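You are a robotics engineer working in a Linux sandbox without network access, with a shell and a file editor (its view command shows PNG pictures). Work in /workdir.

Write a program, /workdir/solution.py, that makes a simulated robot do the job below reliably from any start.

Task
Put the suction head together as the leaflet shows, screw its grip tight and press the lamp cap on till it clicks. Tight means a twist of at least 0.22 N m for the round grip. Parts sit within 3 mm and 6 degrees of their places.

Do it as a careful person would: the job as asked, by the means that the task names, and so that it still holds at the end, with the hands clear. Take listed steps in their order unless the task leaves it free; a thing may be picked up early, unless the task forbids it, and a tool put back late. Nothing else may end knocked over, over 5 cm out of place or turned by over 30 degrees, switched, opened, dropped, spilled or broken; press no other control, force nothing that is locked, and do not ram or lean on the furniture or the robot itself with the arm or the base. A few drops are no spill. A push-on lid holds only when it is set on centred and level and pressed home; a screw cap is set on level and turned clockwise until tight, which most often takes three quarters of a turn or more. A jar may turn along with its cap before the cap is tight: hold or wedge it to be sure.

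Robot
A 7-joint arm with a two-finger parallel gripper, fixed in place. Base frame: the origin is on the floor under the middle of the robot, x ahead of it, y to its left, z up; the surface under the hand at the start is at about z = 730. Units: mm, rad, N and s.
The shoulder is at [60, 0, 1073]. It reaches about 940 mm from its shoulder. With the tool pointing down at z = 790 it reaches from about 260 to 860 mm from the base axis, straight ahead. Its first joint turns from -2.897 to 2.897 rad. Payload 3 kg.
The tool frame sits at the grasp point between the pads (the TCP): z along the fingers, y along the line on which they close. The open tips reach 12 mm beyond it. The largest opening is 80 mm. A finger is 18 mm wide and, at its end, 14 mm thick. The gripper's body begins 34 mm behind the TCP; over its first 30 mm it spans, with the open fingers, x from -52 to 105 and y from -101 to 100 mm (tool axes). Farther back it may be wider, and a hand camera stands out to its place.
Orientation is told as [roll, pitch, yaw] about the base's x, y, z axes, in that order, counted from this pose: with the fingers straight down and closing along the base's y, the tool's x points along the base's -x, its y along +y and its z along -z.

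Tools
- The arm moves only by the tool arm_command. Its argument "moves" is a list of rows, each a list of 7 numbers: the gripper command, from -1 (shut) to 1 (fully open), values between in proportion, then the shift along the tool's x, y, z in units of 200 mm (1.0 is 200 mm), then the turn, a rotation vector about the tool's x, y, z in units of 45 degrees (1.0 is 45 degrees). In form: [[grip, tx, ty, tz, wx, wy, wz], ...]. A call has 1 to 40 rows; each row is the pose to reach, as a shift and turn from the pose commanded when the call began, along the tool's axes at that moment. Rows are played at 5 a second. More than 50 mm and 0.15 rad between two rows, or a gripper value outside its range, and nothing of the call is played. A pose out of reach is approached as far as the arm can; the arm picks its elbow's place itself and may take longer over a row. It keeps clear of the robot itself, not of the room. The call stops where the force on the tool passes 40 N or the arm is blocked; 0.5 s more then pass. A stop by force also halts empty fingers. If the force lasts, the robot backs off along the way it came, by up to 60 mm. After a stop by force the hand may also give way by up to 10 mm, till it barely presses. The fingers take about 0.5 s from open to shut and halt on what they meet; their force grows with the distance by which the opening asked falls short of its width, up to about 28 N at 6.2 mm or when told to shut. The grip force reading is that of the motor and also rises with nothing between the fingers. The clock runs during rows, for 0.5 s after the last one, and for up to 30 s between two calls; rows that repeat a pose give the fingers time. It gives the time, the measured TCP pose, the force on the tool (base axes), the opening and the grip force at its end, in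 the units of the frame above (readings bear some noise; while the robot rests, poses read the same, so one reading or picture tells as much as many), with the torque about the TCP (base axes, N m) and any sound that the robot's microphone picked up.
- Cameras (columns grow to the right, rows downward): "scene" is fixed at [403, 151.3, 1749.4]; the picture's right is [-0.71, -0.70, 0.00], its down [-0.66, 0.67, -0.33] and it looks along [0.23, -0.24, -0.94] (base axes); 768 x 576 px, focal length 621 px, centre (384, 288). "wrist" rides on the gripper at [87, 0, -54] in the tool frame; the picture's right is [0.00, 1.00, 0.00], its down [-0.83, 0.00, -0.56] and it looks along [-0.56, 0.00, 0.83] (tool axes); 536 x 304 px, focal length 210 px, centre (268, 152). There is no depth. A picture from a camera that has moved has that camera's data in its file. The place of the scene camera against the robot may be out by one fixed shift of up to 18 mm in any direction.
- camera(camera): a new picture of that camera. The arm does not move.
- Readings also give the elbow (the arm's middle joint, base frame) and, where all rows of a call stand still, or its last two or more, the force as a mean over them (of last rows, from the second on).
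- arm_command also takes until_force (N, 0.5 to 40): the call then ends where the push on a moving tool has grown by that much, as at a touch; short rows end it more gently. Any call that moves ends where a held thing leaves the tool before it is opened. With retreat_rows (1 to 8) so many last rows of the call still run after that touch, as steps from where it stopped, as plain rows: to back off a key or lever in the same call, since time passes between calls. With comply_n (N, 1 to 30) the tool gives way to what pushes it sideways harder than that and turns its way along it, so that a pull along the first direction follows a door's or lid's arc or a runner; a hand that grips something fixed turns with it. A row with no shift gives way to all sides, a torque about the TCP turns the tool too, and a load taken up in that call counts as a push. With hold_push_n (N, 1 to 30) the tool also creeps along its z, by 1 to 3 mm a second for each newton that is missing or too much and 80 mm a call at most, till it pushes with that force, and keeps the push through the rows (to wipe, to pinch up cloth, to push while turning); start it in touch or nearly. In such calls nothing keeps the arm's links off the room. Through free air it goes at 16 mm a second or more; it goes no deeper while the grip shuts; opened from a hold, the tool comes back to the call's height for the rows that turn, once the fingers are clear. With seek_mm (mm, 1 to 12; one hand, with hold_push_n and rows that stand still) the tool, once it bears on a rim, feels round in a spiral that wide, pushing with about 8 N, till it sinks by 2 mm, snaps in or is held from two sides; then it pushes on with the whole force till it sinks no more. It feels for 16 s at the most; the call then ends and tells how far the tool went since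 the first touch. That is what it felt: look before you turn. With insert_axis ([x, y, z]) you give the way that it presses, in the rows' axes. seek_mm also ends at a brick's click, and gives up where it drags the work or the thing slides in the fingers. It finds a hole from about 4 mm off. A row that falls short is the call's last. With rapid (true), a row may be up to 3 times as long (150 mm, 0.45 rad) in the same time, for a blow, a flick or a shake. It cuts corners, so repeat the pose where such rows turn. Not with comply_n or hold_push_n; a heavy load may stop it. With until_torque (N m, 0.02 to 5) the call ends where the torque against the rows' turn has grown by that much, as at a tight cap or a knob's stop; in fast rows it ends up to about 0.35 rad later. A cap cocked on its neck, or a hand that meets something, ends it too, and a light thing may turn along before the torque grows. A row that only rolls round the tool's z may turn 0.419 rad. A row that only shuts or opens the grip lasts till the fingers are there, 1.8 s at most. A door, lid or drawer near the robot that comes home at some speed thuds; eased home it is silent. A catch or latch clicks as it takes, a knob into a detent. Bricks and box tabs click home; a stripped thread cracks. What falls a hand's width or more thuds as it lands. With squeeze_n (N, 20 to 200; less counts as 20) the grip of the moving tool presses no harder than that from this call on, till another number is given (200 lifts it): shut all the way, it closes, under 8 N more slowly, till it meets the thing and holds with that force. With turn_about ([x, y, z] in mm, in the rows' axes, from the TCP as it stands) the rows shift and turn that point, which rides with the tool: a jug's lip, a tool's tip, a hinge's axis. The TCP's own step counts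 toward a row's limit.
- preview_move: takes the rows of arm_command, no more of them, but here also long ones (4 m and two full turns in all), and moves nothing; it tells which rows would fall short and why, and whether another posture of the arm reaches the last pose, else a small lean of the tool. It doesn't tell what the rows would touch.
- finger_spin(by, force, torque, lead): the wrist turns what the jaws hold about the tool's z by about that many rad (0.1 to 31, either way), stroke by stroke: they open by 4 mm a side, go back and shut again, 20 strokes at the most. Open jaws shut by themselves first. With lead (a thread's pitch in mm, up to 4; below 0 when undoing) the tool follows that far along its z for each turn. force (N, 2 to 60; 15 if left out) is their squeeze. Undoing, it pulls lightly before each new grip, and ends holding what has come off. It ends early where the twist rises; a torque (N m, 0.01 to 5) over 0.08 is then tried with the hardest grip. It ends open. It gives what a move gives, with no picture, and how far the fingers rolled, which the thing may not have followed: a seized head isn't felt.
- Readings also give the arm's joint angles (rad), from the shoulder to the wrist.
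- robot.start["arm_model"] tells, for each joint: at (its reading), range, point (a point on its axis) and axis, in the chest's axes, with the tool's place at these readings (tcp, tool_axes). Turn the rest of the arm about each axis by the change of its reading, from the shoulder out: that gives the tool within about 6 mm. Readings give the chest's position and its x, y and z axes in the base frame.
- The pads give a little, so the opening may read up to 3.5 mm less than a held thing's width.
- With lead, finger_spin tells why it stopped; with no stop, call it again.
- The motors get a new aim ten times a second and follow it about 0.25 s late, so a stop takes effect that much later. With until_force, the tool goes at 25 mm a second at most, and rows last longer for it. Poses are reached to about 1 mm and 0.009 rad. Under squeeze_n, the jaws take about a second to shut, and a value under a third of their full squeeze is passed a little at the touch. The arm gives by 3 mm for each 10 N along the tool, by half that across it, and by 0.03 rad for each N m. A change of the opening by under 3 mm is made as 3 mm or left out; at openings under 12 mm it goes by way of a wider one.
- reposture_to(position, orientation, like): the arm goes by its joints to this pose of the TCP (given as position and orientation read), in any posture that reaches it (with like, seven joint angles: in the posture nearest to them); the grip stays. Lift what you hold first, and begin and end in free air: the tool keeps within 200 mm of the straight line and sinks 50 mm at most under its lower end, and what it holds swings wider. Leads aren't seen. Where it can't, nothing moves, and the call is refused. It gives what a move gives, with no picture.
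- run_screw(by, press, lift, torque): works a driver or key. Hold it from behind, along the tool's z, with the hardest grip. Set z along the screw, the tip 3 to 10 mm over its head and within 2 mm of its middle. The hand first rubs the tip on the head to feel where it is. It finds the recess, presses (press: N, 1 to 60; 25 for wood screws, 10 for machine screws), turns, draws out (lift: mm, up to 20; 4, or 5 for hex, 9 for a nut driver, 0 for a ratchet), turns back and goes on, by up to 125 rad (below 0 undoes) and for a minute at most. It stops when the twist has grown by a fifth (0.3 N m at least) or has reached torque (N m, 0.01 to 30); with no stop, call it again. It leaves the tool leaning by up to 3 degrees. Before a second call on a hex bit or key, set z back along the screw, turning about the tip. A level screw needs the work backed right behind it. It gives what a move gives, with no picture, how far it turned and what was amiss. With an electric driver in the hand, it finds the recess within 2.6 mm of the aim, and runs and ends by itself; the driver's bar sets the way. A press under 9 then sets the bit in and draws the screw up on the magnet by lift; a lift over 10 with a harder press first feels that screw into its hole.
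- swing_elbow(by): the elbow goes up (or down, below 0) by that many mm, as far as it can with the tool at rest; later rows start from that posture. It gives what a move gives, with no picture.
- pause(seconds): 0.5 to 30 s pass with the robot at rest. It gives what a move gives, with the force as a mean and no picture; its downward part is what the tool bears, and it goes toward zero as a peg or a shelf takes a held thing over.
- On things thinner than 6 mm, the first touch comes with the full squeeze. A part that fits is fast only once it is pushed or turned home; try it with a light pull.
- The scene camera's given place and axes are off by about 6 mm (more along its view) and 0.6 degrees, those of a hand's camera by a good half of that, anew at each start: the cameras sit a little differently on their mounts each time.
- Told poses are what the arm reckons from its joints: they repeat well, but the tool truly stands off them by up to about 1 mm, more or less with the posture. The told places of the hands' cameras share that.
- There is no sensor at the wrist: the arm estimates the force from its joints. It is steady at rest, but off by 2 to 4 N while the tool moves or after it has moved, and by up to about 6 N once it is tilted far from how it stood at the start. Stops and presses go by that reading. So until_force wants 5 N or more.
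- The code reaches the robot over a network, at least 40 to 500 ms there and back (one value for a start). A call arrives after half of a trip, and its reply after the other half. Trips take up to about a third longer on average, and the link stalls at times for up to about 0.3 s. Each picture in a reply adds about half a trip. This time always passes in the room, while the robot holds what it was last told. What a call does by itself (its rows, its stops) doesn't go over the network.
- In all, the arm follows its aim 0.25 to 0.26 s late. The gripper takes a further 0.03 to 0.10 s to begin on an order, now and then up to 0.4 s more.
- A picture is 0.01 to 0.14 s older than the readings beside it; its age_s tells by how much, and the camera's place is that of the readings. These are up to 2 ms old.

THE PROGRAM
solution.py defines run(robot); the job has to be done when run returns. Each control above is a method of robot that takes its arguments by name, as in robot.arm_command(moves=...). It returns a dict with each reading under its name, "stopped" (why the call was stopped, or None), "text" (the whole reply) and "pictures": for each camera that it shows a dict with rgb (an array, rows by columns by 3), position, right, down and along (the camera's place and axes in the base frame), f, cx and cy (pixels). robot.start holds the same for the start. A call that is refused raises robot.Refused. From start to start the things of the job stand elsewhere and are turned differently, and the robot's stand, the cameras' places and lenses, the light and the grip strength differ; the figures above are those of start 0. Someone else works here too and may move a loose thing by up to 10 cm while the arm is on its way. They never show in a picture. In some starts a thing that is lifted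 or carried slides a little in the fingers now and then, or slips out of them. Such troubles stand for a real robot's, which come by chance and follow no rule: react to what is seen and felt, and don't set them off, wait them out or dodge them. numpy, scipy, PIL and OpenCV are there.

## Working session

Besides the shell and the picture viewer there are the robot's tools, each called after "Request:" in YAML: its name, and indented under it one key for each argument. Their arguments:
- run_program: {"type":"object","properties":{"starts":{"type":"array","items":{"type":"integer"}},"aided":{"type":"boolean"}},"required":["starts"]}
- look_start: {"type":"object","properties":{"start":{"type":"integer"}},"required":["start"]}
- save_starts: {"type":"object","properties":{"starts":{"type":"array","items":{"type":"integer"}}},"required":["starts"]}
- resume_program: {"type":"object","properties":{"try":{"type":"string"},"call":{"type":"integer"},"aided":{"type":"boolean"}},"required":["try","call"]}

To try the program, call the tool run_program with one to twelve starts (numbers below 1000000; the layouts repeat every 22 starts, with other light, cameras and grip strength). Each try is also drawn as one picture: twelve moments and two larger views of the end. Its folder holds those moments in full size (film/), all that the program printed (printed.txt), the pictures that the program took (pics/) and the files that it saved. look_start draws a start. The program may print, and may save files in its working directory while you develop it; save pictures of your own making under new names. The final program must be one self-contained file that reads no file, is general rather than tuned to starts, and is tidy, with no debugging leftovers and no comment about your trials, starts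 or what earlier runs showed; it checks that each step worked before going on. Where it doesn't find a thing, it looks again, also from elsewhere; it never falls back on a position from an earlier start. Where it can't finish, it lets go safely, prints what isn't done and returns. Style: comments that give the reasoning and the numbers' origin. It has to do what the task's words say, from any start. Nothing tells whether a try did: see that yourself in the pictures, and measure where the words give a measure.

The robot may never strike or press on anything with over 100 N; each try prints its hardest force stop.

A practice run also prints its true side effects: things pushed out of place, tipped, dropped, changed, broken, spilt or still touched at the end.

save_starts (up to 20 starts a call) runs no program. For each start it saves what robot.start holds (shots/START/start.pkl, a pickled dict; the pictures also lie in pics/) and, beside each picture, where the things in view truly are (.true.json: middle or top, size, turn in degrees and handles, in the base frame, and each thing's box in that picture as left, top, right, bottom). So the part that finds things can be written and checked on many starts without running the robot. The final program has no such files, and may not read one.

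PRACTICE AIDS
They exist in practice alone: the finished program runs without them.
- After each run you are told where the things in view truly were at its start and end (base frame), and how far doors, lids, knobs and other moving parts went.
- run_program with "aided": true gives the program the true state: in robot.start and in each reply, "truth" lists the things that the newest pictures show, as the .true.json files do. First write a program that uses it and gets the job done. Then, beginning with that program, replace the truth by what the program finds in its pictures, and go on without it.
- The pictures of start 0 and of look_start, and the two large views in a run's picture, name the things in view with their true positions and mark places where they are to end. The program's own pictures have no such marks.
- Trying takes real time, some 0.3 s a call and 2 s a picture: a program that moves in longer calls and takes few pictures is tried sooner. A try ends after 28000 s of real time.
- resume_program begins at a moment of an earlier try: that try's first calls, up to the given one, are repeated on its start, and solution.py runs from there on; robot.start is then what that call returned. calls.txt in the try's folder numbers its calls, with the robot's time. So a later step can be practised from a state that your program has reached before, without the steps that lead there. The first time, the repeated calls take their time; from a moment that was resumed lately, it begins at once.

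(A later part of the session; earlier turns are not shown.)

```bash
cd /workdir; cat src/60_plan.py src/70_shop.py src/95_dev.py
```

```text
# ----------------------------------------------------------------------------------------------
# Planning: where the hand can take a part and set it down without touching anything else
# ----------------------------------------------------------------------------------------------

# in_part: the tool's pose in the part's frame; pitch: its tilt from the part's axis.
Grasp = collections.namedtuple('Grasp', 'cost in_part width pitch')
RELEASE = 9.0                                   # the jaws open by this much to let go


class Room:
    """Everything that is in the hand's way."""

    def __init__(self, bench, things):
        self.bench = bench
        points = np.vstack([apply(thing.frame, thing.shape.crust) for thing in things])
        self.points = points[np.argsort(points[:, 2])]
        self.heights = self.points[:, 2].copy()

    def gap(self, tool, opening):
        """The least distance from the hand to a thing, up to 15; above the board 1 mm counts as 5."""
        shape = hand(round(opening))
        corners = apply(tool, shape.corners)
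        corner = corners[corners[:, 2] < BOARD_Z + 5]
        floors = np.where(self.bench.beyond_board(corner) < 12, 0, TABLE_Z - BOARD_Z)
        gap = min(15, 5 * (corner[:, 2] - floors - self.bench.frame[2, 3]).min(initial=3))
        # The points are sorted by height, and those well under the hand need no test.
        local = apply(inverse(tool), self.points[np.searchsorted(self.heights, corners[:, 2].min() - 15):])
        x, y, z = local.T.copy()
        for solids in shape.solids[:8], shape.solids[8:12], shape.solids[12:]:
            low, high = np.min([s.low for s in solids], 0) - gap, np.max([s.high for s in solids], 0) + gap
            near = local[(x > low[0]) & (x < high[0]) & (y > low[1]) & (y < high[1]) & (z > low[2]) & (z < high[2])]
            if len(near) and gap > 0:
                gap = min(gap, *(solid.distance(near).min() for solid in solids))
        return gap


def awkwardness(tool):
    """A cost for the hand's attitude: upright, with the last joint near its middle, is best."""
    tip, yaw = split_turn(tool)
    twist = abs(yaw - azimuth(tool[:3, 3]) - rad(30))
    return 3 * norm(tip) + 8 * abs(tool[2, 1]) + 0.3 * twist + 3 * max(0, twist - rad(125))


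@functools.lru_cache(maxsize=None)
def ways_to_hold(kind, pitch):
    """A list of (cost, height on the part's axis, how far toward the tips that point lies)."""
    (low, high), _ = HOLDS[kind]
    axis, out = np.arange(low, high, 0.5), []
    for depth in (0,) if abs(pitch) < rad(27) else (0, 4, 7, 9, 10.5):
        for height in np.arange(high + 4.5, max(low, high - 22), -2):
            x, z = (axis - height) * np.sin(pitch), depth - (axis - height) * np.cos(pitch)
            touch = 0.5 * ((np.abs(x) < PAD_HALF) & (z > PAD_BACK) & (z < PAD_TIP)).sum()
            if touch >= min(7, (high - low) / 2):           # a shorter line of touch lets it swivel
                out.append((50 / touch + abs(high - 7 - height) / 15, height, depth))
    return out


def grasps(part):
    """All grasps of a part as it stands or lies, with the hand at most 52 degrees off upright."""
    turn = part.frame[:3, :3]
    widths = HOLDS[part.kind][1]
    if part.shape.round:                        # any turn will do; start with the jaws level
        first = np.degrees(np.arctan2(turn[2, 1], turn[2, 0]))
        widths = {first + spin: widths[0] for spin in range(0, 360, 15)}
    out = []
    for spin, width in widths.items():
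        axes = {pitch: tool_turn(rad(spin), pitch) for pitch in rad(np.arange(-180, 180, 7.5))}
        pitches = [p for p, a in axes.items() if turn[2] @ a[:, 2] < -np.cos(rad(53))]
        if abs(turn[2] @ axes[0][:, 1]) < np.sin(rad(26)):
            for pitch in pitches:
                for cost, height, depth in ways_to_hold(part.kind, pitch):
                    in_part = pose(height * UP - depth * axes[pitch][:, 2], axes[pitch])
                    out.append(Grasp(cost + width / 30, in_part, width, pitch))
    return out


def spins(kind):
    """The turns about its own axis that leave a part as good as it was."""
    count = 24 if SHAPES[kind].round else 1 if kind == 'cover' else 2
    return [pose(turn=about(2, 2 * np.pi * k / count)) for k in range(count)]


def set_downs(kind, place, in_part, width, room):
    """The clear poses of the tool that put a held part at a place, as (cost, tool), best first."""
    tools = [tool for tool in (place @ spin @ in_part for spin in spins(kind)) if within_reach(tool)]
    gaps = [room.gap(tool, width + RELEASE) for tool in tools]
    rated = [(awkwardness(tool) + 4 / gap, tool) for tool, gap in zip(tools, gaps) if gap > 1.4]
    return sorted(rated, key=lambda item: item[0])


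def side_down(thing):
    """0 for a thing that stands upright, 1 for one that lies, 2 for one that is upside down."""
    return round(lean(thing.frame) / rad(90))


@functools.lru_cache(maxsize=None)
def tipping_angle(shape, up):
    """How far a shape that rests with this direction up can be leaned, any way, and still fall back."""
    corners = (shape.corners - shape.middle) @ rotation(swing(np.array(up), UP)).T
    height = -corners[:, 2].min()
    foot = corners[corners[:, 2] < 3 - height]
    return np.arctan2(min((foot @ about(2, rad(turn))[0]).max() for turn in range(0, 360, 45)), height)


def rest_tilts(held):
    """The hand's tilts at which a held part can be left on the board, as (side, cost, tilt), best first.

    A part that is let go leaning by about half its tipping angle falls back on its foot, which
    spares the hand a tilt that would bring its camera down on the board.
    """
    tilts = rad(np.arange(-50, 51, 2.5))
    ups = np.stack([np.sin(tilts), 0 * tilts, -np.cos(tilts)], 1)       # in the tool frame
    part, tips, palm = ((corners @ ups.T).min(0) for corners in
                        (apply(held.frame, held.shape.corners), fingers(0).corners, PALM.corners))
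    out = []
    for n in np.flatnonzero((tips > part + 0.9) & (palm > part + 5)):
        up = ups[n] @ held.frame[:3, :3]
        rest = held.shape.resting_up(up)
        left, limit = angle_between(up, rest), tipping_angle(held.shape, tuple(rest.round(1)))
        if limit > rad(12) and left < 0.55 * limit:
            out.append((round(1 - rest[2]), 8 * left / limit + 3 * abs(tilts[n]), tilts[n]))
    return sorted(out)


def free_spots(room):
    """Places on the board that are in easy reach, the most open first."""
    grid = [[u, v, 0] for u in range(-380, 381, 20) for v in range(-100, 141, 20)]
    spots = apply(room.bench.frame, grid)
    clearances = cKDTree(room.points[:, :2]).query(spots[:, :2])[0]
    costs = np.abs(norm((spots - SHOULDER)[:, :2], axis=1) - 520) / 6 - np.minimum(clearances, 110)
    out = []
    for n in np.argsort(costs):
        if clearances[n] > 35 and all(norm(spots[n] - other) > 70 for other in out):
            out.append(spots[n])
    return out


def best_grasps(part, room, onward):
    """Yields (grasp, opening) for clear grasps in reach, best first.

    onward gives the cost of setting the part down from a grasp, or None if that can't be done.
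    Costs only grow as the slower tests are made, so a heap gives the best one early.
    """
    own = Room(room.bench, [part])
    heap = [(grasp.cost + 3 * abs(grasp.pitch), n, 0, grasp, 0) for n, grasp in enumerate(grasps(part))]
    heapq.heapify(heap)
    while heap:
        cost, n, tests, grasp, opening = heapq.heappop(heap)
        tool, extra = part.frame @ grasp.in_part, None
        if tests == 0:
            extra = awkwardness(tool) if within_reach(tool) else None
        elif tests == 1:
            extra = onward(grasp)
        elif tests == 2:
            for spare in (18, 9):               # a narrow opening fits between close neighbours
                opening = min(grasp.width + spare, Arm.FULL)
                gap = min(room.gap(tool, opening), 3 * own.gap(tool, opening))
                if gap > 2 + spare / 6:
                    extra = 8 / gap - 8 / 15 + (18 - spare) / 18
                    break
        else:
            yield grasp, opening
        if extra is not None:
            heapq.heappush(heap, (cost + extra, n, tests + 1, grasp, opening))


# ----------------------------------------------------------------------------------------------
# Keeping track of the things on the bench, and moving the hand over them
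# ----------------------------------------------------------------------------------------------

class Station:
    def __init__(self, robot):
        self.arm = Arm(robot)
        self.mount, self.gain = CAMERA, 1.0     # the hand camera's true pose, and its colour cast
        self.bench = self.chassis = None
        self.loose, self.built = [], {}         # parts on the bench; parts in place, by their step
        self.held = None                        # the part in the jaws, posed in the tool frame
        self.last_left = np.zeros(3)            # where a part was last set down or lost

    # What is where

    def things(self, *but):
        return [thing for thing in [*self.bench.fixtures, self.chassis, *self.built.values(), *self.loose]
                if not any(thing is other for other in but)]

    def room(self, *but):
        return Room(self.bench, self.things(*but))

    def carried(self, tool=None):
        """The held part in the base frame, as a list of one or none."""
        tool = self.arm.pose if tool is None else tool
        return [self.held.at(tool @ self.held.frame)] if self.held else []

    def missing(self):
        have = [thing.kind for thing in [*self.loose, *self.built.values(), *self.carried()]]
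        return [kind for kind, (count, _) in KIT.items() for _ in range(count - have.count(kind))]

    # Moving

    def free_height(self, tool):
        """The TCP's height at which the hand and its load pass 14 mm over all but the leaflet."""
        ceiling = max(thing.top for thing in self.things() if thing.kind != 'leaflet') + 14
        lowest = min(thing.bottom for thing in [Thing(hand(80), tool), *self.carried(tool)])
        return tool[2, 3] + ceiling - lowest

    def route(self, goal):
        """Straight up, across and straight down; by way of the chassis if the leaflet is between."""
        start = self.arm.aim
        if norm((goal - start)[:2]) < 0.5:
            return [goal]
        height = max(self.free_height(tool) for tool in [start, *self.arm.path(start, [goal], 200)])
        stops = [at_height(tool, max(height, tool[2, 3])) for tool in (start, goal)]
        leaflets = [thing for thing in self.bench.fixtures if thing.kind == 'leaflet']
        if leaflets:
            room = Room(self.bench, leaflets)
            if min(room.gap(tool, 80) for tool in self.arm.path(stops[0], stops[1:], 40)) < 8:
                middle = self.bench.frame[:3, 3] * [1, 1, 0] + height * UP
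                stops[1:1] = [pose(middle, tool[:3, :3]) for tool in stops]
        return stops + [goal]

    def travel(self, goal):
        self.arm.go(*self.route(goal))

    def can_travel(self, *goals):
        return self.arm.reaches(*self.route(goals[0]), *goals[1:])

    # Looking

    def view(self):
        """The place told with a picture is off by about 2 mm, so it is reckoned from the tool's."""
        picture = self.arm.picture('wrist')
        dbg_record(picture)
        jaws = Thing(fingers(max(self.arm.width, 0)), self.arm.pose)
        return View(picture, self.arm.pose @ self.mount, jaws, self.gain)

    def look_at(self, point, distance, yaw, tilt=0.0, part=None):
        """A picture of a point from about that side, or from the nearest side that shows it."""
        others = self.things(part)
        spots = apply(part.frame, part.shape.corners) if part else point[None]
        options = []
        for turn, tip in itertools.product(range(-150, 151, 25), (15, 0, -15, -30)):
            axes = tool_turn(yaw + rad(turn), tilt + rad(tip))
            tool = pose(point - axes @ (EYE + distance * GAZE), axes)
            gaze = axes @ GAZE
            tool = shifted(tool, gaze / gaze[2] * max(self.free_height(tool) - tool[2, 3], 0))
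            if within_reach(tool):
                options.append((abs(turn) / 40 + abs(tip) / 12, tool))
        options = [(cost + 8 * hidden(apply(tool, EYE), spots, others).mean() * bool(part), tool)
                   for cost, tool in options]
        room = self.room()
        for _, tool in sorted(options, key=lambda option: option[0])[:25]:
            if room.gap(tool, 80) > 10 and self.can_travel(tool):
                self.travel(tool)
                return self.view()
        raise Trouble('there is no place in reach from which to look')

    def set_up(self):
        """Finds the board, then the chassis and the hand camera's errors, then the parts."""
        picture = self.arm.robot.start['pictures']['scene']
        for side in (1, -1, 0):                 # if the arm hides the board, it steps aside
            frame = find_board(picture)
            if frame is not None:
                break
            self.arm.go(pose([300, 300 * side, 1050], tool_turn(side * 0.9)))
            picture = self.arm.picture('scene')
        else:
            raise Trouble('the board is not to be seen')
        yaw = heading(frame) + np.pi / 2
        for attempt in range(3):
            self.bench, self.chassis = Bench(frame), Thing(SHAPES['chassis'], frame, 'chassis')
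            self.arm.set_jaws(Arm.FULL)
            deck, more = apply(frame, DECK * UP), 20 * attempt
            # The three sides tell the camera's error, which turns with the hand, from the chassis's.
            views = [self.look_at(deck, distance + more, yaw + rad(turn), rad(tilt)) for distance, turn, tilt
                     in ((310, 0, 20), (215, 0, 30), (220, -75, 0), (220, 75, 0))]
            balance = white_balance(views[0].image)
            self.gain = self.gain * balance
            for view in views:
                view.image *= balance
            self.mount = calibrate(self.chassis, views)
            dbg('mount', inverse(CAMERA) @ self.mount, 'chassis', self.chassis, [agreement(self.chassis, [view], []) for view in views])
            if min(agreement(self.chassis, [view], []) for view in views) > 0.55:
                self.bench = Bench(self.chassis.frame)
                return self.survey(views)
        raise Trouble('the chassis is not to be seen')

    def survey(self, views=()):
        """Looks over the whole bench, then from other places as long as a part is missing."""
        self.arm.set_jaws(Arm.FULL)
        views, yaw = list(views), heading(self.bench.frame) + np.pi / 2
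        tours = [[(-330, -110, 0), (-330, 110, 0), (0, 110, 0), (330, 110, 0), (330, -130, 0), (0, -160, 0)],
                 [(-180, -200, 50), (-380, 0, 60), (-240, 200, 30), (200, 140, -30), (400, 0, -60), (200, -220, -50)],
                 [(-130, 0, -90), (-300, 100, -70), (0, 40, 180), (300, 100, 90), (130, 0, 90), (0, -250, 0)]]
        for tour in tours:
            views += [self.look_at(apply(self.bench.frame, [u, v, 0]), 310, yaw + rad(turn), rad(15))
                      for u, v, turn in tour]
            if len(self.bench.fixtures) == len(FIXTURES):
                self.bench.add_leaflet(views)
            self.review(views)
            if not self.missing():
                break

    def review(self, views, wanted=None):
        """Checks the loose parts that the views show well; finds anew those that are not there.

        The wanted part is always found anew. Returns the parts that were found.
        """
        gone = [wanted] if wanted else []
        for part in self.loose:
            others = self.things(part)
            clear = [view for view in views if view.shows_well(part, others)]
            if part is not wanted and clear:
                seen = fit_edges(part, clear, others, (2, 2, 0.3, 0, 0, 2), wide=4)
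                if agreement(seen, clear, others) < 0.35:
                    dbg('  gone', part, agreement(seen, clear, others))
                    gone.append(part)
        self.loose = [part for part in self.loose if not any(part is other for other in gone)]
        evidence, found = Evidence(views, self.things()), []
        for kind in self.missing():
            hints = [part.frame for part in gone if part.kind == kind]
            hints += [self.bench.frame @ pose(slot) for slot in PANEL_SLOTS if kind == 'panel']
            part = find(kind, evidence, self.bench, hints=hints)
            if part:
                evidence.explain(part)
                found.append(part)
        self.loose += found
        dbg_views('review', views if len(views) < 4 else [], found, self.things())
        return found

    def urgency(self, part):
        """First a part that has got onto the chassis, then one just set down, then upright ones."""
        on_chassis = self.chassis.shape.distance(apply(inverse(self.chassis.frame), part.middle) * [1, 1, 0]) < 5
        return (not on_chassis, norm(part.middle - self.last_left) > 40, side_down(part),
                norm(part.middle - self.chassis.middle))

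    def locate(self, kind):
        """The nearest loose part of a kind, with its pose from two close pictures just taken."""
        self.arm.set_jaws(Arm.FULL)
        for attempt in range(5):
            if kind in self.missing():
                self.survey()
            parts = [part for part in self.loose if part.kind == kind]
            if not parts:
                continue
            part = min(parts, key=self.urgency)
            yaw, turns = azimuth(part.middle), (-35, 45)
            if side_down(part) == 1:            # only its ends tell which way round it lies
                yaw, turns = np.arctan2(part.frame[1, 2], part.frame[0, 2]), (20, 160)
            views = [self.look_at(part.middle, 170 + part.shape.reach / 2, yaw + rad(turn + 40 * attempt), part=part)
                     for turn in turns]
            for seen in self.review(views, part):
                if seen.kind == kind and norm(seen.middle - part.middle) < 25:
                    return seen
        raise Trouble(f'no {kind} is to be found')

    def check_chassis(self, view):
        """The jig is loose on the board, so it is measured again and what it bears goes with it."""
        others = self.things(self.chassis) + self.carried()
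        seen = fit_edges(self.chassis, [view], others, (0.7, 0.7, 0.4, 0, 0, 0.3))
        if agreement(seen, [view], others) < 0.55:
            shoved = fit_edges(self.chassis, [view], others, (5, 5, 0.4, 0, 0, 2), wide=14)
            seen = max(seen, shoved, key=lambda thing: agreement(thing, [view], others))
        dbg('  chassis', inverse(self.bench.frame) @ seen.frame, agreement(seen, [view], others))
        if agreement(seen, [view], others) > 0.35:
            for part in self.built.values():
                part.frame = seen.frame @ inverse(self.chassis.frame) @ part.frame
            self.chassis.frame = seen.frame


import time, traceback, os, pickle
_D = dict(job=None, t0=time.time(), n=0, views=[], snaps={})
def _fmt(a):
    if isinstance(a, Thing):
        return f'{a.kind}@{np.round(a.middle, 1).tolist()}/{np.degrees(lean(a.frame)):.0f}'
    if isinstance(a, np.ndarray) and a.shape == (4, 4):
        return f'{np.round(a[:3, 3], 2).tolist()}r{np.round(np.degrees(rotvec(level(a) if 0 else a)), 1).tolist()}'
    if isinstance(a, (np.ndarray, list, tuple)):
        try: return str(np.round(np.array(a, float), 2).tolist()).replace(' ', '')
        except Exception: return str(a)
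    if isinstance(a, (float, np.floating)): return f'{a:.2f}'
    return str(a)
def dbg(*a):
    j = _D['job']
    with open('log.txt' if j else '/tmp/log.txt', 'a') as f:
        f.write(f"{j.arm.reply['t'] if j else 0:.0f} " + ' '.join(_fmt(x).replace(', ', ',') for x in a) + '\n')
def dbg_change(a, b, tool):
    A, B = inverse(tool) @ a.frame, inverse(tool) @ b.frame
    return _fmt((B - A)[:3, 3]) + 'r' + _fmt(np.degrees(rotvec(B @ inverse(A))).round(1))
def dbg_text(r):
    skip = ('t:', 'position', 'orientation', 'force', 'ft_torque', 'grip_width', 'grasp_force', 'joint', 'elbow', 'chest')
    return ' | '.join(l for l in r['text'].split('\n') if not l.startswith(skip))
def dbg_record(picture):
    j = _D['job']
    pack = lambda ts: [(t.kind, t.frame.copy()) for t in ts]
    _D['views'].append(dict(t=j.arm.reply['t'], tool=j.arm.pose.copy(), width=j.arm.width, mount=j.mount, gain=j.gain, things=pack(j.things()), held=pack(j.carried()), key=picture['position']))
class _Counter:
    def __init__(s, robot): s._r, s.n = robot, 0
    def __getattr__(s, k):
        a = getattr(s._r, k)
        if k in ('start', 'Refused'): return a
        def call(**kw):
            s.n += 1
            return a(**kw)
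        return call
def dbg_snapshot(j):
    pack = lambda ts: [(t.kind, t.frame.copy()) for t in ts]
    n = j.arm.robot.n + _D.get('n0', 0)
    dbg('  call', n)
    _D['snaps'][n] = dict(mount=j.mount, gain=j.gain, bench=j.bench.frame, fixtures=pack(j.bench.fixtures), chassis=j.chassis.frame.copy(), loose=pack(j.loose),
        built={STEPS.index(s): t.frame.copy() for s, t in j.built.items()}, held=pack([j.held] if j.held else []), aim=j.arm.aim.copy(), opening=j.arm.opening, reply={k: v for k, v in j.arm.reply.items() if k not in ('pictures', 'truth')}, last=j.last_left)
def dbg_restore(j, s):
    shapes = dict({n: v[0] for n, v in FIXTURES.items()}, leaflet=LEAFLET[0], foot=LEAFLET_FOOT[0], **SHAPES)
    un = lambda l: [Thing(shapes[k], f, k) for k, f in l]
    j.mount, j.gain, j.bench, j.chassis = s['mount'], s['gain'], Bench(s['bench']), Thing(SHAPES['chassis'], s['chassis'], 'chassis')
    j.bench.fixtures, j.loose, j.held, j.last_left = un(s['fixtures']), un(s['loose']), (un(s['held']) + [None])[0], s['last']
    j.built = {STEPS[n]: Thing(SHAPES[STEPS[n].kind], f, STEPS[n].kind) for n, f in s['built'].items()}
    j.arm.aim, j.arm.opening = s['aim'], s['opening']
def dbg_twist(j):
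    if not TWIST: return
    arm = j.arm; arm.set_jaws(0); arm.set_jaws(0); start = arm.pose.copy(); z0 = arm.reply['ft_torque'][2]
    for k in range(8):
        arm.move(arm.aim @ pose(turn=about(2, 0.01)))
        dbg('   twist', rotvec(inverse(start) @ arm.pose)[2] * 1000, arm.reply['ft_torque'][2] - z0)
        if abs(arm.reply['ft_torque'][2] - z0) > .3: break
TWIST = True; ONLY = None; RESUME = None
def dbg_start(job):
    _D['job'] = job
    job.arm.robot = _Counter(job.arm.robot)
    if ONLY: STEPS[:] = [s for s in STEPS if s.kind in ONLY]
    if RESUME:
        _D['n0'] = RESUME[0]; dbg_restore(job, RESUME[1]); job.set_up = lambda: None
def dbg_views(tag, views, things, others):
    for v in views:
        if not things or not _D['job']: continue
        im = cv2.resize(np.clip(v.image * 1.4, 0, 255).astype(np.uint8)[..., ::-1], None, fx=2, fy=2, interpolation=cv2.INTER_CUBIC)
        for t in things:
            m = EdgeMatch(v, t, [o for o in others if o is not t and norm(o.middle - t.middle) > 3], 1.5)
            for u, w in zip(v.project(m.points), m.weights(1.2)):
                cv2.circle(im, (int((u[0] + .5) * 2), int((u[1] + .5) * 2)), 1, (0, 255, 255) if w > .3 else (0, 0, 255), -1)
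        im = np.ascontiguousarray(im[::-1, ::-1]); _D['n'] += 1
        name = f"o{_D['n']:03d}_{tag}_{things[-1].kind}"
        cv2.putText(im, f"{name} t={_D['job'].arm.reply['t']:.0f}", (300, 590), 0, .8, (255, 255, 0), 2)
        cv2.imwrite(name + '.jpg', im, [1, 88])
_run = run
def run(robot):
    if RESUME and 'position' not in robot.start: robot.start.update(RESUME[1]['reply'])
    try:
        _run(robot)
    except Exception:
        dbg('CRASH', traceback.format_exc()); print(traceback.format_exc()[-100:])
    pickle.dump(_D['snaps'], open('snaps.pkl', 'wb'))
    pickle.dump(_D['views'], open('views.pkl', 'wb'))
    dbg('END real', time.time() - _D['t0'])
```

```bash
cd /workdir; for f in build.sh ed.py load.py common.py ov.py resume.py t_snap.py t_plan.py t_h4.py par.sh; do echo "=== $f"; cat dev/$f; done; ls runs
```

```text
=== build.sh
cd /workdir; cat src/[0-9]*.py > solution.py; python3 -c "import ast;ast.parse(open('solution.py').read())"; python3 -m pyflakes solution.py 2>/dev/null | head
=== ed.py
def sub(f,a,b,n=1):
    f='/workdir/src/'+f; s=open(f).read(); assert a in s,(f,a); open(f,'w').write(s.replace(a,b) if n==0 else s.replace(a,b,n))
def between(f,a,b,new):
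    f='/workdir/src/'+f; s=open(f).read(); i=s.index(a); j=s.index(b,i) if b else len(s); open(f,'w').write(s[:i]+new+s[j:])
=== load.py
import glob as _g
for f in sorted(_g.glob('/workdir/src/[0-9]*.py'))+['/workdir/dev/common.py']: exec(compile(open(f).read(),f,'exec'))
=== common.py
import glob,json,pickle,re,os,time
from PIL import Image
NAMES={'dust cup':'cup','filter cartridge':'filter','motor mount':'mount','fan motor':'motor','impeller':'impeller','battery cell':'cell','contact bar':'bar','end panel':'panel','head cover':'cover','round grip':'grip','lamp cap':'cap'}
NOMINAL=pose([87,0,-54],np.array([[0,1,0],[-.827,0,-.5622],[-.5622,0,.827]]).T)
def load_pics(run):
    out=[]
    for f in sorted(glob.glob(f'{run}/pics/*_wrist.json'))[1:]:
        c={k:(np.array(v) if isinstance(v,list) else v) for k,v in json.load(open(f)).items()}; c['rgb']=np.array(Image.open(f[:-4]+'png').convert('RGB')); out.append(c)
    return out
def mkview(c,mount=np.eye(4),width=80,gain=1.):
    v=View(c,mount,gain=gain); v.hand=Thing(fingers(width),v.told@inverse(NOMINAL)); return v
def truth(s):
    th={}
    for k in (s%22,s%22+22):
        for cam in ('scene','wrist'):
            f=f'/workdir/shots/{k}/pics/000_{cam}.true.json'
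            if os.path.exists(f):
                for t in json.load(open(f))['things']:
                    if t['name'] in NAMES and not any(n==NAMES[t['name']] and norm(np.subtract(c,t['centre']))<5 for n,c in th): th[NAMES[t['name']],tuple(t['centre'])]=t
    return [(k[0],t) for k,t in th.items()]
def true_chassis(s):
    ps=[t for n,t in truth(s) if n=='panel']; R=about(2,rad(ps[0]['yaw'])); m=np.mean([t['centre'] for t in ps],0)
    return pose([*(m+R@[240,-112,0])[:2],738],R)
def draw(view,things,others=(),sc=2,col=(0,255,255)):
    im=cv2.resize(np.clip(view.image*1.4,0,255).astype(np.uint8)[...,::-1],None,fx=sc,fy=sc,interpolation=cv2.INTER_CUBIC)
    for t in things:
        m=EdgeMatch(view,t,[o for o in others if o is not t],1.5)
        for u,w in zip(view.project(m.points),m.weights(1.2)): cv2.circle(im,(int((u[0]+.5)*sc),int((u[1]+.5)*sc)),1 if sc>2 else 0,col if w>.3 else (0,0,255),-1)
    return im
def tile(ims,nc,f='/workdir/pics/v.png'):
    ims=list(ims)
    while len(ims)%nc: ims.append(ims[0]*0)
    cv2.imwrite(f,np.vstack([np.hstack(ims[i:i+nc]) for i in range(0,len(ims),nc)]))
np.set_printoptions(suppress=True,linewidth=200)

def board_gain(c):
    v=View(c); m=colour_scores(v.image)[COLOUR['board']]>-.5
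    return BOARD_RGB/np.median(v.image[m],0)

def load_run(run):
    """records of a dev run: each with .view, .things, .held"""
    recs=pickle.load(open(f'/workdir/runs/{run}/views.pkl','rb')); pics={}
    for f in sorted(glob.glob(f'/workdir/runs/{run}/pics/*_wrist.json'))[1:]:
        c=json.load(open(f)); pics.setdefault(tuple(c['position']),[]).append((f,c))
    for r in recs:
        f,c=pics[tuple(np.round(r['key'],1).tolist())].pop(0); r['file']=f[:-4]+'png'; r['c']=c
    return recs
def shape_of(k):
    return SHAPES.get(k) or dict({n:s for n,(s,_) in FIXTURES.items()},leaflet=LEAFLET[0],foot=LEAFLET_FOOT[0])[k]
def unpack(l): return [Thing(shape_of(k),f,k) for k,f in l]
def rview(r):
    c=dict(r['c']); c['rgb']=np.array(Image.open(r['file']).convert('RGB'))
    return View(c,r['tool']@r['mount'],Thing(fingers(max(r['width'],0)),r['tool']),r['gain'])
=== ov.py
# usage: ov.py RUN n1 n2 ...  [c=x0,y0,x1,y1] [n=cols] [s=scale]
import sys,glob,cv2,numpy as np
run=sys.argv[1]; run=run if '/' in run else glob.glob(f'/workdir/runs/{run}')[0]
crop=None; nc=2; sc=1; ims=[]
for a in sys.argv[2:]:
    if a.startswith('c='): crop=[int(v) for v in a[2:].split(',')]
    elif a.startswith('n='): nc=int(a[2:])
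    elif a.startswith('s='): sc=float(a[2:])
for a in sys.argv[2:]:
    if '=' in a: continue
    for f in sorted(glob.glob(f'{run}/o{int(a):03d}_*.jpg') if a.isdigit() else glob.glob(f'{run}/o*{a}*.jpg')):
        im=cv2.imread(f)
        if crop: im=im[crop[1]:crop[3],crop[0]:crop[2]].copy()
        im=cv2.resize(im,None,fx=sc,fy=sc,interpolation=cv2.INTER_AREA if sc<1 else cv2.INTER_CUBIC)
        cv2.putText(im,f.split('/')[-1][:-4],(4,16),0,.5,(255,255,0),1); ims.append(im)
while len(ims)%nc: ims.append(ims[0]*0)
cv2.imwrite('/workdir/pics/v.png',np.vstack([np.hstack(ims[i:i+nc]) for i in range(0,len(ims),nc)]))
=== resume.py
# usage: resume.py RUN CALL   -> builds solution.py that goes on from that snapshot
import sys,pickle,os
os.system('sh /workdir/dev/build.sh')
s=pickle.load(open(f'/workdir/runs/{sys.argv[1]}/snaps.pkl','rb')); n=int(sys.argv[2])
open('/workdir/solution.py','a').write(f"\nRESUME = {n}, pickle.loads({pickle.dumps(s[n])!r})\n"+''.join(a+'\n' for a in sys.argv[3:]))
=== t_snap.py
exec(open('/workdir/dev/load.py').read())
class Dummy: start=dict(orientation=[0,0,0],position=[400,0,1000],force=[0,0,0],grip_width=80,t=0,text='')
def snap(run,call):
    s=pickle.load(open(f'/workdir/runs/{run}/snaps.pkl','rb')); J=Assembler(Dummy()); dbg_restore(J,s[call]); return J
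=== t_plan.py
exec(open('/workdir/dev/load.py').read())
import sys
class Dummy: start=dict(orientation=[0,0,0],position=[400,0,1000],force=[0,0,0],grip_width=80,t=0,text='')
def world(s):
    J=Assembler(Dummy()); CH=true_chassis(s); J.bench=Bench(CH); J.chassis=Thing(SHAPES['chassis'],CH,'chassis')
    sl=CH@pose([70,0,0]); J.bench.fixtures+=[Thing(LEAFLET[0],sl@LEAFLET[1],'leaflet')]
    J.loose=[Thing(SHAPES[n],pose([*t['centre'][:2],t['foot_top_z'][0]],about(2,rad(t['yaw']))),n) for n,t in truth(s) if not t['tilt']]
    return J
def sim(J,step,part):
    for n in range(5):
        t0=time.time(); g=next(J.choose_grasps(step,part),None)
        if not g: print('   NONE',round(time.time()-t0,1)); return
        g,o=g; tool=part.frame@g.in_part; J.loose=[p for p in J.loose if p is not part]
        J.held=part.at(inverse(g.in_part)); J.arm.width=g.width
        ways=J.seatings(step,g.in_part,g.width,J.room())
        msg=f"   {step.kind} side {side_down(part)} pitch {np.degrees(g.pitch):.0f} at {g.in_part[:3,3].round(1)} tilt {np.degrees(np.arcsin(tool[2,0])):.0f} yaw-az {np.degrees(split_turn(tool)[1]-azimuth(tool[:3,3])):.0f} t {time.time()-t0:.1f}"
        if ways: print(msg,'FIT'); J.held=None; return
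        tools=list(itertools.islice(J.resting_places(),10))
        if not tools: print(msg,'no place'); J.held=None; return
        t=next((t for t in tools if J.gets_on(step,J.bench.resting(J.carried(t)[0]))),tools[0]); p=J.carried(t)[0]
        print(msg,f"-> at {J.bench.local(p.middle).round()} lean {np.degrees(lean(p.frame)):.0f} tilt {np.degrees(np.arcsin(t[2,0])):.0f} t {time.time()-t0:.1f}")
        part=J.bench.resting(p); J.loose.append(part); J.held=None
if __name__=='__main__':
  for spec in sys.argv[1:]:
    s,kind,x,y,az,ln=spec.split(','); J=world(int(s)); print(spec)
    for step in STEPS:
        ps=[p for p in J.loose if p.kind==step.kind]
        if ps: J.loose.remove(ps[0])
        if step.kind==kind:
            part=Thing(SHAPES[kind],pose([float(x),float(y),750],about(2,rad(float(az)))@about(1,rad(float(ln)))),kind); part=part.at(shifted(part.frame,part.frame[:3,3]-part.middle))
            part=J.bench.resting(part); J.loose.append(part); sim(J,step,part); break
        J.built[step]=Thing(SHAPES[step.kind],J.seat(step),step.kind)
=== t_h4.py
import sys; exec(open('/workdir/dev/load.py').read())
import copy
def track(part,view,others,tool,V):
    rims=copy.copy(view); rims.rims_only=True
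    fit=functools.partial(fit_edges,others=others,axes=tool[:3,:3],pivot=tool[:3,3])
    ev=Evidence([view],[])
    def rate(t):
        return agreement(t,[rims],others), ev.score(t.shape,t.frame[None])
    same=fit(part,[view],slack=(0.25,0.05,0.05,0.02,0.1,0.02))
    slid=fit(fit(part,[rims],slack=(2,0,5,0,5,0),wide=18),[rims],slack=(0.5,0,1,0,1.5,0))
    return same,slid,rate(same),rate(slid)
if __name__=='__main__':
  rng=np.random.default_rng(1)
  for run in sys.argv[1:]:
    recs=load_run(run); first=None
    for n,r in enumerate(recs):
        if not r['held']: first=None; continue
        tool=r['tool']; part=unpack(r['held'])[0]
        if first is None: first=inverse(tool)@part.frame; k=0
        k+=1
        if k>3: continue
        part.frame=tool@first; v=rview(r); others=unpack(r['things'])
        same,slid,(a0,(c0,s0)),(a1,(c1,s1))=track(part,v,others,tool,0)
        d=np.array([rng.normal()*2,0,rng.uniform(-8,8),0,rad(rng.normal()*4),0]); off=part.at(tool@nudged(inverse(tool)@same.frame,d,np.zeros(3)))
        same2,slid2,(b0,(e0,_)),(b1,(e1,_))=track(off,v,others,tool,0)
        print(run[-2:],int(r['t']),part.kind[:5],f'| {a0:.2f} {a1:.2f} col {(c1-c0)[0]/s0[0]:+.2f}',dbg_change(same,slid,tool),f'|| {b0:.2f} {b1:.2f} col {(e1-e0)[0]/s0[0]:+.2f}',dbg_change(same,off,tool),'->',dbg_change(same,slid2,tool))
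=== par.sh
export OMP_NUM_THREADS=1 OPENBLAS_NUM_THREADS=1
timeout 400 python3 -u $1 $2 > /tmp/a.txt 2>&1 & timeout 400 python3 -u $1 $3 > /tmp/b.txt 2>&1; wait; cat /tmp/a.txt /tmp/b.txt
002_start1
004_start0
005_start0
006_start1
006_start15
006_start17
006_start18
006_start21
006_start3
006_start33
006_start35
006_start42
006_start6
006_start8
007_start0
008_start0
009_start0
010_start1
010_start3
011_start0
011_start4
011_start5
012_start1
012_start15
012_start21
012_start3
012_start4
012_start5
012_start6
012_start8
013_start21
```

```bash
cd /workdir; python3 -c "
import pickle; s=pickle.load(open('shots/0/start.pkl','rb')); print(s.keys())"; for s in 5 15 21; do echo == $s; grep -E "STEP|lowered|seated" runs/012_start$s/log.txt | awk '/STEP/{printf "\n%s:", $3} /lowered/{printf " L%s %s", $4,$6} /seated/{printf " S%s %s %s", $3,$4,$5}'; done; echo; grep -A32 "STEP cover" runs/012_start3/log.txt | head -40 | cut -c1-220
```

```text
dict_keys(['stopped', 'text', 't', 'position', 'orientation', 'force', 'ft_torque', 'grip_width', 'grasp_force', 'joint angles', 'elbow', 'chest position', 'chest axes', 'pictures', 'arm_model'])
== 5

mount: L2.06 [0.05,0.01] S[0.43,0.4,-0.28] 0.28 0.89
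cup: L-0.01 [0.1,-0.14] S[0.06,0.21,-0.36] 0.41 0.86
motor: L0.53 [-0.18,0.71] S[0.38,0.59,0.51] 0.33 0.74
filter: L0.78 [-0.13,0.26] S[0.23,0.61,0.69] 0.19 0.82
impeller: L0.21 [0.17,-0.09] S[-0.03,-0.42,0.51] 0.37 0.89
cell: L-0.15 [-0.65,0.34] S[0.05,1.52,-0.01] 1.23 0.77
cell: L0.56 [0.08,-0.05] S[0.35,-0.15,-0.24] 0.40 0.75
cell: L16.62 [-0.53,0.62] L16.11 [-2.66,2.3]
cell: L-0.09 [-0.71,0.08] S[-0.09,1.76,-0.13] 1.07 0.78
cell: L0.03 [-0.66,-0.31] S[-0.06,1.59,-0.4] 0.93 0.80
cell: L0.01 [0.2,0.3] S[0.33,0.95,-0.24] 0.89 0.77
bar: L-0.34 [0.29,0.89] S[0.94,0.14,0.44] 0.38 0.88
panel: L0.19 [-0.4,0.44] S[-0.74,-0.89,1.9] 0.66 0.78
panel: L0.28 [-0.35,-0.44] S[-0.06,0.45,-0.15] 0.68 0.80
cover: L0.39 [-0.61,0.13] S[-0.84,-0.19,0.25] 0.35 0.92
grip: L17.22 [-0.43,0.13] L5.22 [-0.21,-0.87] S[-0.69,-0.57,0.66] 0.39 0.78 S[-0.09,-0.37,0.02] 0.23 0.74
cap: L0.31 [-0.41,0.75] S[0.31,0.93,0.19] 0.22 0.88== 15

mount: L2.11 [-0.49,-0.26] S[0.33,-0.09,-0.3] 0.42 0.88
cup: L0.00 [0.34,0.3] S[0.2,0.48,-0.25] 0.31 0.80
motor: L0.61 [-0.4,-0.42] S[-0.09,0.64,0.9] 0.26 0.82
filter: L0.35 [0.26,0.29] S[0.38,-0.24,0.79] 0.29 0.82
impeller: L0.03 [-0.77,0.15] S[0.08,-0.46,0.37] 0.18 0.91
cell: L-0.03 [-0.16,-0.3] S[0.57,0.55,0.53] 1.45 0.73
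cell: L-0.08 [0.64,0.19] S[0.27,-0.77,-0.11] 0.42 0.80
cell: L0.10 [0.86,0.33] S[1.3,-0.06,-0.09] 1.36 0.75
cell: L0.31 [0.02,-0.19] S[0.93,0.6,0.18] 1.24 0.77
cell:
cell: L0.41 [-0.1,0.81] S[1.08,0.85,-0.21] 0.75 0.77
bar: L-0.07 [0.01,0.66] S[0.56,-0.1,0.29] 0.47 0.90
panel: L-0.54 [-0.04,-0.26] S[0.48,0.46,-1.05] 0.11 0.76
panel: L-0.25 [0.47,-0.21] S[0.29,0.09,-0.14] 0.37 0.76
cover: L-0.11 [-0.06,0.22] S[0.05,0.19,0.33] 0.25 0.91
grip: L4.75 [-0.06,-0.07] S[-0.48,-0.02,0.08] 0.25 0.71 S[-0.39,0.04,-0.05] 0.06 0.77
cap: L0.39 [-0.24,0.11] L-1.61 [-0.0,0.11] S[0.07,-0.26,-0.79] 0.68 0.85== 21

mount: L2.68 [0.38,-0.04] S[-0.13,-0.55,0.16] 0.26 0.85
cup: L-0.31 [-0.36,0.44] S[0.67,0.61,-0.47] 0.17 0.74
motor: L0.36 [-0.23,0.02] S[0.26,0.55,0.43] 0.38 0.79
filter: L0.79 [0.17,0.42] S[0.64,-0.01,0.72] 0.39 0.82
impeller: L0.03 [-0.02,0.07] S[0.36,-0.39,0.53] 0.08 0.91
cell: L0.34 [0.59,0.07] S[-0.93,-0.07,0.64] 1.43 0.69
cell: L0.19 [0.57,0.12] S[-0.08,-0.84,-0.14] 0.33 0.78
cell: L0.27 [-0.37,0.47] S[1.19,1.32,-0.28] 1.45 0.75
cell: L-0.11 [-0.04,0.41] S[1.21,0.55,0.12] 0.95 0.74
cell: L-0.06 [0.59,-0.15] S[1.14,0.17,-0.3] 0.99 0.73
bar: L0.20 [-0.18,0.56] S[0.91,-0.04,0.08] 0.23 0.92
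panel: L-0.48 [-0.78,0.17] S[-0.11,1.17,-1.1] 0.17 0.77
panel: L-0.35 [0.74,0.56] S[0.57,-0.25,-0.2] 0.37 0.74
cover: L0.03 [-0.71,-0.04] S[-0.04,1.73,-0.02] 0.46 0.85
grip: L4.24 [0.01,-0.17] S[-0.18,-0.04,-0.69] 0.17 0.71 S[-0.09,-0.28,-0.97] 0.07 0.73
cap: L5.86 [-0.37,-0.43] L4.86 [-2.33,-0.82] L5.48 [0.02,-0.48] L2.88 [9.32,-1.49]
cap: L-0.24 [1.5,-0.46] S[-0.33,-0.97,-0.41] 0.18 0.86
729 STEP cover 0
729   call 485
740   find cover cover@[768.2,102.5,775.9]/0 22034.87 0.83
740  grasp cover@[768.2,102.5,775.9]/0 pitch 0.00 at [0.0,0.0,62.5] opening 76 yaw 81.67 tilt 0.00
745   before grip [0.11,0.92,-0.6] 0.90
754   width 58.10 58 27.10 [1.7,-2.1,1.4]
756   held [-0.08,0.01,0.04]r[-0.0,-0.1,0.0] 0.77 slid [1.22,0.0,0.13]r[-0.0,-0.0,0.0] 0.78 58.10
756  seating yaw 90.23 short 0 gap 11.34
759   held [-0.09,-0.02,0.02]r[0.0,-0.0,0.0] 0.74 slid [0.94,-0.01,0.07]r[0.0,0.0,0.0] 0.73 58.10
759   chassis [-0.98,-0.54,0.1]r[0.0,-0.0,-0.1] 0.00
763   held [-0.12,-0.0,0.02]r[0.0,-0.0,0.0] 0.75 slid [1.03,0.0,0.06]r[0.0,0.0,0.0] 0.72 58.10
763   chassis [-0.98,-0.54,0.1]r[0.0,-0.0,-0.1] 0.00
776   lowered left 33.26 off [0.61,0.04] [-1.3,-0.1,-1.0] 
793   lowered left 32.89 off [3.0,-0.0] [2.1,0.9,6.1] mean force: [0.57,-1.46,5.4] | the tool went since the first touch: [-2.4,-3.6,-0.2]
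798   held [0.01,-0.0,-0.0]r[0.0,-0.0,0.0] 0.09 slid [-1.45,-0.0,-1.66]r[-0.0,-0.4,-0.0] 0.15 58.10
798 TROUBLE the cover does not sit in the jaws as it should | 
798 STEP cover 0
798   call 523
800    preview would fall short: row 14,15 (row 14: joint 2,7 at its end (1 is at the shoulder); short by 3.0 mm and 0.646 rad; another posture of the arm reaches the last pose)
800  put down cover@[541.6,-210.5,775.6]/0 yaw -60.00 tilt 0.00
812   touched down 8.91
824   find cover cover@[542.2,-214.3,776.2]/0 19384.67 0.82
824  grasp cover@[542.2,-214.3,776.2]/0 pitch 0.00 at [0.0,0.0,62.5] opening 76 yaw -57.29 tilt 0.00
830   before grip [0.87,-0.24,-0.49] 0.88
837   width 57.80 58 26.60 [-0.3,-2.0,0.4]
839   held [0.02,-0.06,0.01]r[0.0,0.0,-0.0] 0.65 slid [-0.2,-0.06,0.07]r[0.0,-0.4,-0.0] 0.66 57.80
839  seating yaw 90.22 short 0 gap 11.12
846   held [-0.0,-0.0,0.01]r[-0.0,0.0,-0.0] 0.63 slid [0.87,0.0,0.17]r[0.0,0.3,-0.0] 0.64 57.80
846   chassis [-0.98,-0.54,0.1]r[0.0,-0.0,-0.1] 0.00
851   held [-0.05,-0.01,0.03]r[0.0,-0.0,-0.0] 0.62 slid [0.37,-0.04,0.13]r[0.0,-0.1,-0.0] 0.63 57.80
851   chassis [-0.98,-0.54,0.1]r[0.0,-0.0,-0.1] 0.00
857   lowered left 61.49 off [0.2,2.31] [2.0,-0.5,-2.1] 
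862   lowered left 43.29 off [-8.35,9.65] [1.3,-2.8,-1.0] mean force: [1.69,-2.71,3.27] | the tool went since the first touch: [4.4,-0.9,-19.0] | stopped in row 3: it sank and bears again,or is held from two sides; the c
867   held [0.06,-0.02,0.01]r[0.0,-0.0,-0.0] 0.22 slid [-7.82,-0.06,-0.01]r[0.0,-9.0,-0.0] 0.71 58.10
867   SLID
867   chassis [-0.98,-0.54,0.1]r[0.0,-0.0,-0.1] 0.00
869   held [0.07,-0.05,-0.01]r[0.0,0.0,-0.0] 0.74 slid [-0.16,-0.05,-0.04]r[0.0,0.2,-0.0] 0.76 58.10
869   chassis [-0.98,-0.54,0.1]r[0.0,-0.0,-0.1] 0.00
875   lowered left 55.54 off [-0.21,0.07] [0.7,-1.2,0.3] 
892   lowered left 55.45 off [-2.78,1.68] [-1.6,-3.5,4.8] mean force: [-0.7,-2.41,5.63] | the tool went since the first touch: [1.4,2.4,0.1]
```

```bash
cd /workdir; grep -B12 -A8 "left 16.62" runs/012_start5/log.txt | cut -c1-200; echo; grep -B9 -A3 TROUBLE runs/012_start15/log.txt | cut -c1-200; echo; grep -A60 "STEP cap" runs/012_start21/log.txt | grep -v chassis | cut -c1-180 | head -48
```

```text
371   call 297
379   find cell cell@[623.7,315.4,770.9]/0 1505.96 0.68
379  grasp cell@[623.7,315.4,770.9]/0 pitch 0.00 at [0.0,0.0,56.0] opening 36 yaw 63.42 tilt 0.00
382   before grip [0.12,-0.21,-0.12] 0.71
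390   width 17.30 18 33.50 [-1.0,0.1,0.8]
392   held [-0.31,-0.01,-0.02]r[0.0,-0.0,0.0] 0.53 slid [-7.11,0.01,1.19]r[-0.0,-3.7,-0.0] 0.63 17.30
392  seating yaw 135.87 short 0 gap 7.74
396   held [-0.13,-0.02,-0.01]r[0.0,-0.0,0.0] 0.48 slid [-9.02,-0.01,0.83]r[0.0,-5.7,0.0] 0.65 17.30
396   SLID
396   chassis [-0.14,0.01,-0.07]r[-0.0,-0.0,-0.0] 0.82
400   held [0.04,0.01,0.01]r[-0.0,0.0,-0.0] 0.63 slid [-0.69,0.0,1.39]r[-0.0,1.1,-0.0] 0.66 17.30
400   chassis [0.01,-0.19,0.08]r[0.0,0.0,0.0] 0.81
403   lowered left 16.62 off [-0.53,0.62] [-2.3,-0.1,1.4] 
421   lowered left 16.11 off [-2.66,2.3] [-6.2,-3.6,10.8] mean force: [-2.04,0.17,8.27] | the tool went since the first touch: [-0.4,2.6,-0.2]
422 TROUBLE the arm fell short | 
422 STEP cell 50.00
422   call 328
424  put down cell@[232.9,597.5,771.0]/1 yaw 90.00 tilt 5.00
431   touched down 2.21
442   find cell cell@[233.3,590.4,770.7]/0 1359.04 0.58
442  grasp cell@[233.3,590.4,770.7]/0 pitch 0.00 at [0.0,0.0,56.0] opening 36 yaw 99.40 tilt 0.00

423   held [-0.14,-0.05,-0.02]r[0.0,0.0,0.0] 0.72 slid [0.64,-0.06,-0.55]r[0.0,0.1,0.0] 0.75 16.90
423    preview would fall short: row 14,15,16,17 (row 14: joint 7 at its end (1 is at the shoulder); short by 3.0 mm and 0.524 rad; another posture of the arm reaches the last pose)
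423  put down cell@[538.3,259.0,746.8]/90 yaw 30.00 tilt 0.00
434   touched down 3.73
438    preview would fall short: row 14 (row 14: joint 7 at its end (1 is at the shoulder); short by 0.0 mm and 0.087 rad; another posture of the arm reaches the last pose)
445    preview would fall short: row 14,15,16 (row 14: joint 7 at its end (1 is at the shoulder); short by 1.0 mm and 1.588 rad; another posture of the arm reaches the last pose)
445    preview would fall short: row 13,14,15,16,17 (row 13: joint 2,7 at its end (1 is at the shoulder); short by 1.0 mm and 1.676 rad; another posture of the arm reaches the last pose)
452   find cell cell@[539.7,258.7,746.2]/90 1816.57 0.80
452  grasp cell@[539.7,258.7,746.2]/90 pitch -45.00 at [-7.42,0.01,57.42] opening 27 yaw 209.79 tilt 45.00
462 TROUBLE the arm fell short | out of reach,approached as far as the arm can: row 3 (row 3: joint 6 at its end (1 is at the shoulder); short by 1.0 mm and 0.105 rad)
462 STEP cell 92.00
462   call 352
469    preview would fall short: row 13,14,15,16,17 (row 13: joint 7 at its end (1 is at the shoulder); short by 2.0 mm and 2.129 rad; another posture of the arm reaches the last pose)

762 STEP cap 75.00
762   call 532
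773   find cap cap@[481.7,-269.5,735.8]/0 329.60 0.63
773  grasp cap@[481.7,-269.5,735.8]/0 pitch -22.50 at [0.0,0.0,17.5] opening 34 yaw -5.43 tilt 22.50
778   before grip [0.08,0.01,-0.06] 0.43
783   width 14.80 16 43.50 [-0.2,0.4,0.2]
785   held [-0.11,0.0,-0.01]r[0.0,-0.0,-0.0] 0.39 slid [-0.86,-0.0,-1.34]r[-0.0,3.1,0.0] 0.40 14.80
785  seating yaw 15.10 short 0 gap 4.03
788   held [-0.11,-0.01,-0.0]r[0.0,-0.0,-0.0] 0.37 slid [1.43,-0.0,-2.66]r[0.0,3.5,-0.0] 0.38 14.80
790   held [-0.09,-0.01,-0.0]r[0.0,-0.0,-0.0] 0.34 slid [-0.08,-0.0,-1.79]r[0.0,4.7,-0.0] 0.35 14.80
797   lowered left 5.86 off [-0.37,-0.43] [-0.7,0.5,1.3] 
814   lowered left 4.86 off [-2.33,-0.82] [-1.4,0.7,8.0] mean force: [-1.22,1.05,7.85] | the tool went since the first touch: [-0.9,2.0,-0.7]
817   held [-0.05,0.01,-0.0]r[-0.0,-0.0,0.0] 0.36 slid [2.06,-0.0,-3.0]r[-0.0,2.8,0.0] 0.42 14.80
821   held [-0.06,-0.0,-0.0]r[0.0,-0.0,-0.0] 0.32 slid [1.26,0.0,-3.46]r[-0.0,7.6,0.0] 0.38 14.80
824   lowered left 5.48 off [0.02,-0.48] [-0.6,1.9,1.7] 
841   lowered left 2.88 off [9.32,-1.49] [-2.2,-8.0,8.4] mean force: [-1.33,0.18,8.09] | the tool went since the first touch: [-1.4,-9.1,-2.4]
843 TROUBLE the arm fell short | 
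843 STEP cap 75.00
843   call 574
845    preview would fall short: row 13,14,15,16 (row 13: joint 2,7 at its end (1 is at the shoulder); short by 4.0 mm and 0.489 rad; another posture of the arm reaches the last po
845  put down cap@[540.0,260.1,743.6]/0 yaw 60.00 tilt 22.50
851   touched down 3.53
863   find cap cap@[538.6,259.2,745.1]/90 332.96 0.78
863  grasp cap@[538.6,259.2,745.1]/90 pitch 67.50 at [-8.31,0.0,10.94] opening 34 yaw 55.18 tilt 22.50
867   before grip [0.33,0.31,0.1] 0.69
874   width 14.60 16 43.90 [-0.4,0.6,0.3]
876   held [0.25,0.02,0.02]r[-0.0,0.0,0.0] 0.36 slid [-0.85,-0.0,1.3]r[0.0,7.8,-0.0] 0.86 14.60
876   SLID
876  put down cap@[540.0,260.1,745.1]/12 yaw 60.00 tilt 47.50
883   touched down 3.41
895   find cap cap@[541.6,264.1,743.6]/0 346.65 0.81
895  grasp cap@[541.6,264.1,743.6]/0 pitch 0.00 at [0.0,0.0,15.5] opening 34 yaw 57.93 tilt 0.00
899   before grip [-0.34,-0.26,-0.01] 0.83
906   width 14.30 16 44.20 [0.2,0.2,0.3]
908   held [0.14,0.0,0.0]r[-0.0,-0.0,-0.0] 0.67 slid [2.98,0.0,-1.73]r[0.0,4.9,0.0] 0.72 14.30
908  seating yaw 29.86 short 0 gap 2.95
912   held [0.09,0.0,0.0]r[-0.0,-0.0,-0.0] 0.81 slid [-0.06,0.0,-0.02]r[-0.0,-1.0,-0.0] 0.85 14.30
916   held [0.0,0.0,-0.0]r[-0.0,-0.0,-0.0] 0.79 slid [-0.06,0.0,-0.15]r[-0.0,-1.1,-0.0] 0.84 14.30
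918    heard heard: snap | stopped in row 2: the force on the tool changed by as much as was asked; the commanded pose now lies on the row's line,as far along as the tool got snap
918   lowered left -0.24 off [1.5,-0.46] [-0.8,-0.5,-1.2] 
921   seated [-0.33,-0.97,-0.41] 0.18 0.86
922 END real 1307.59
```

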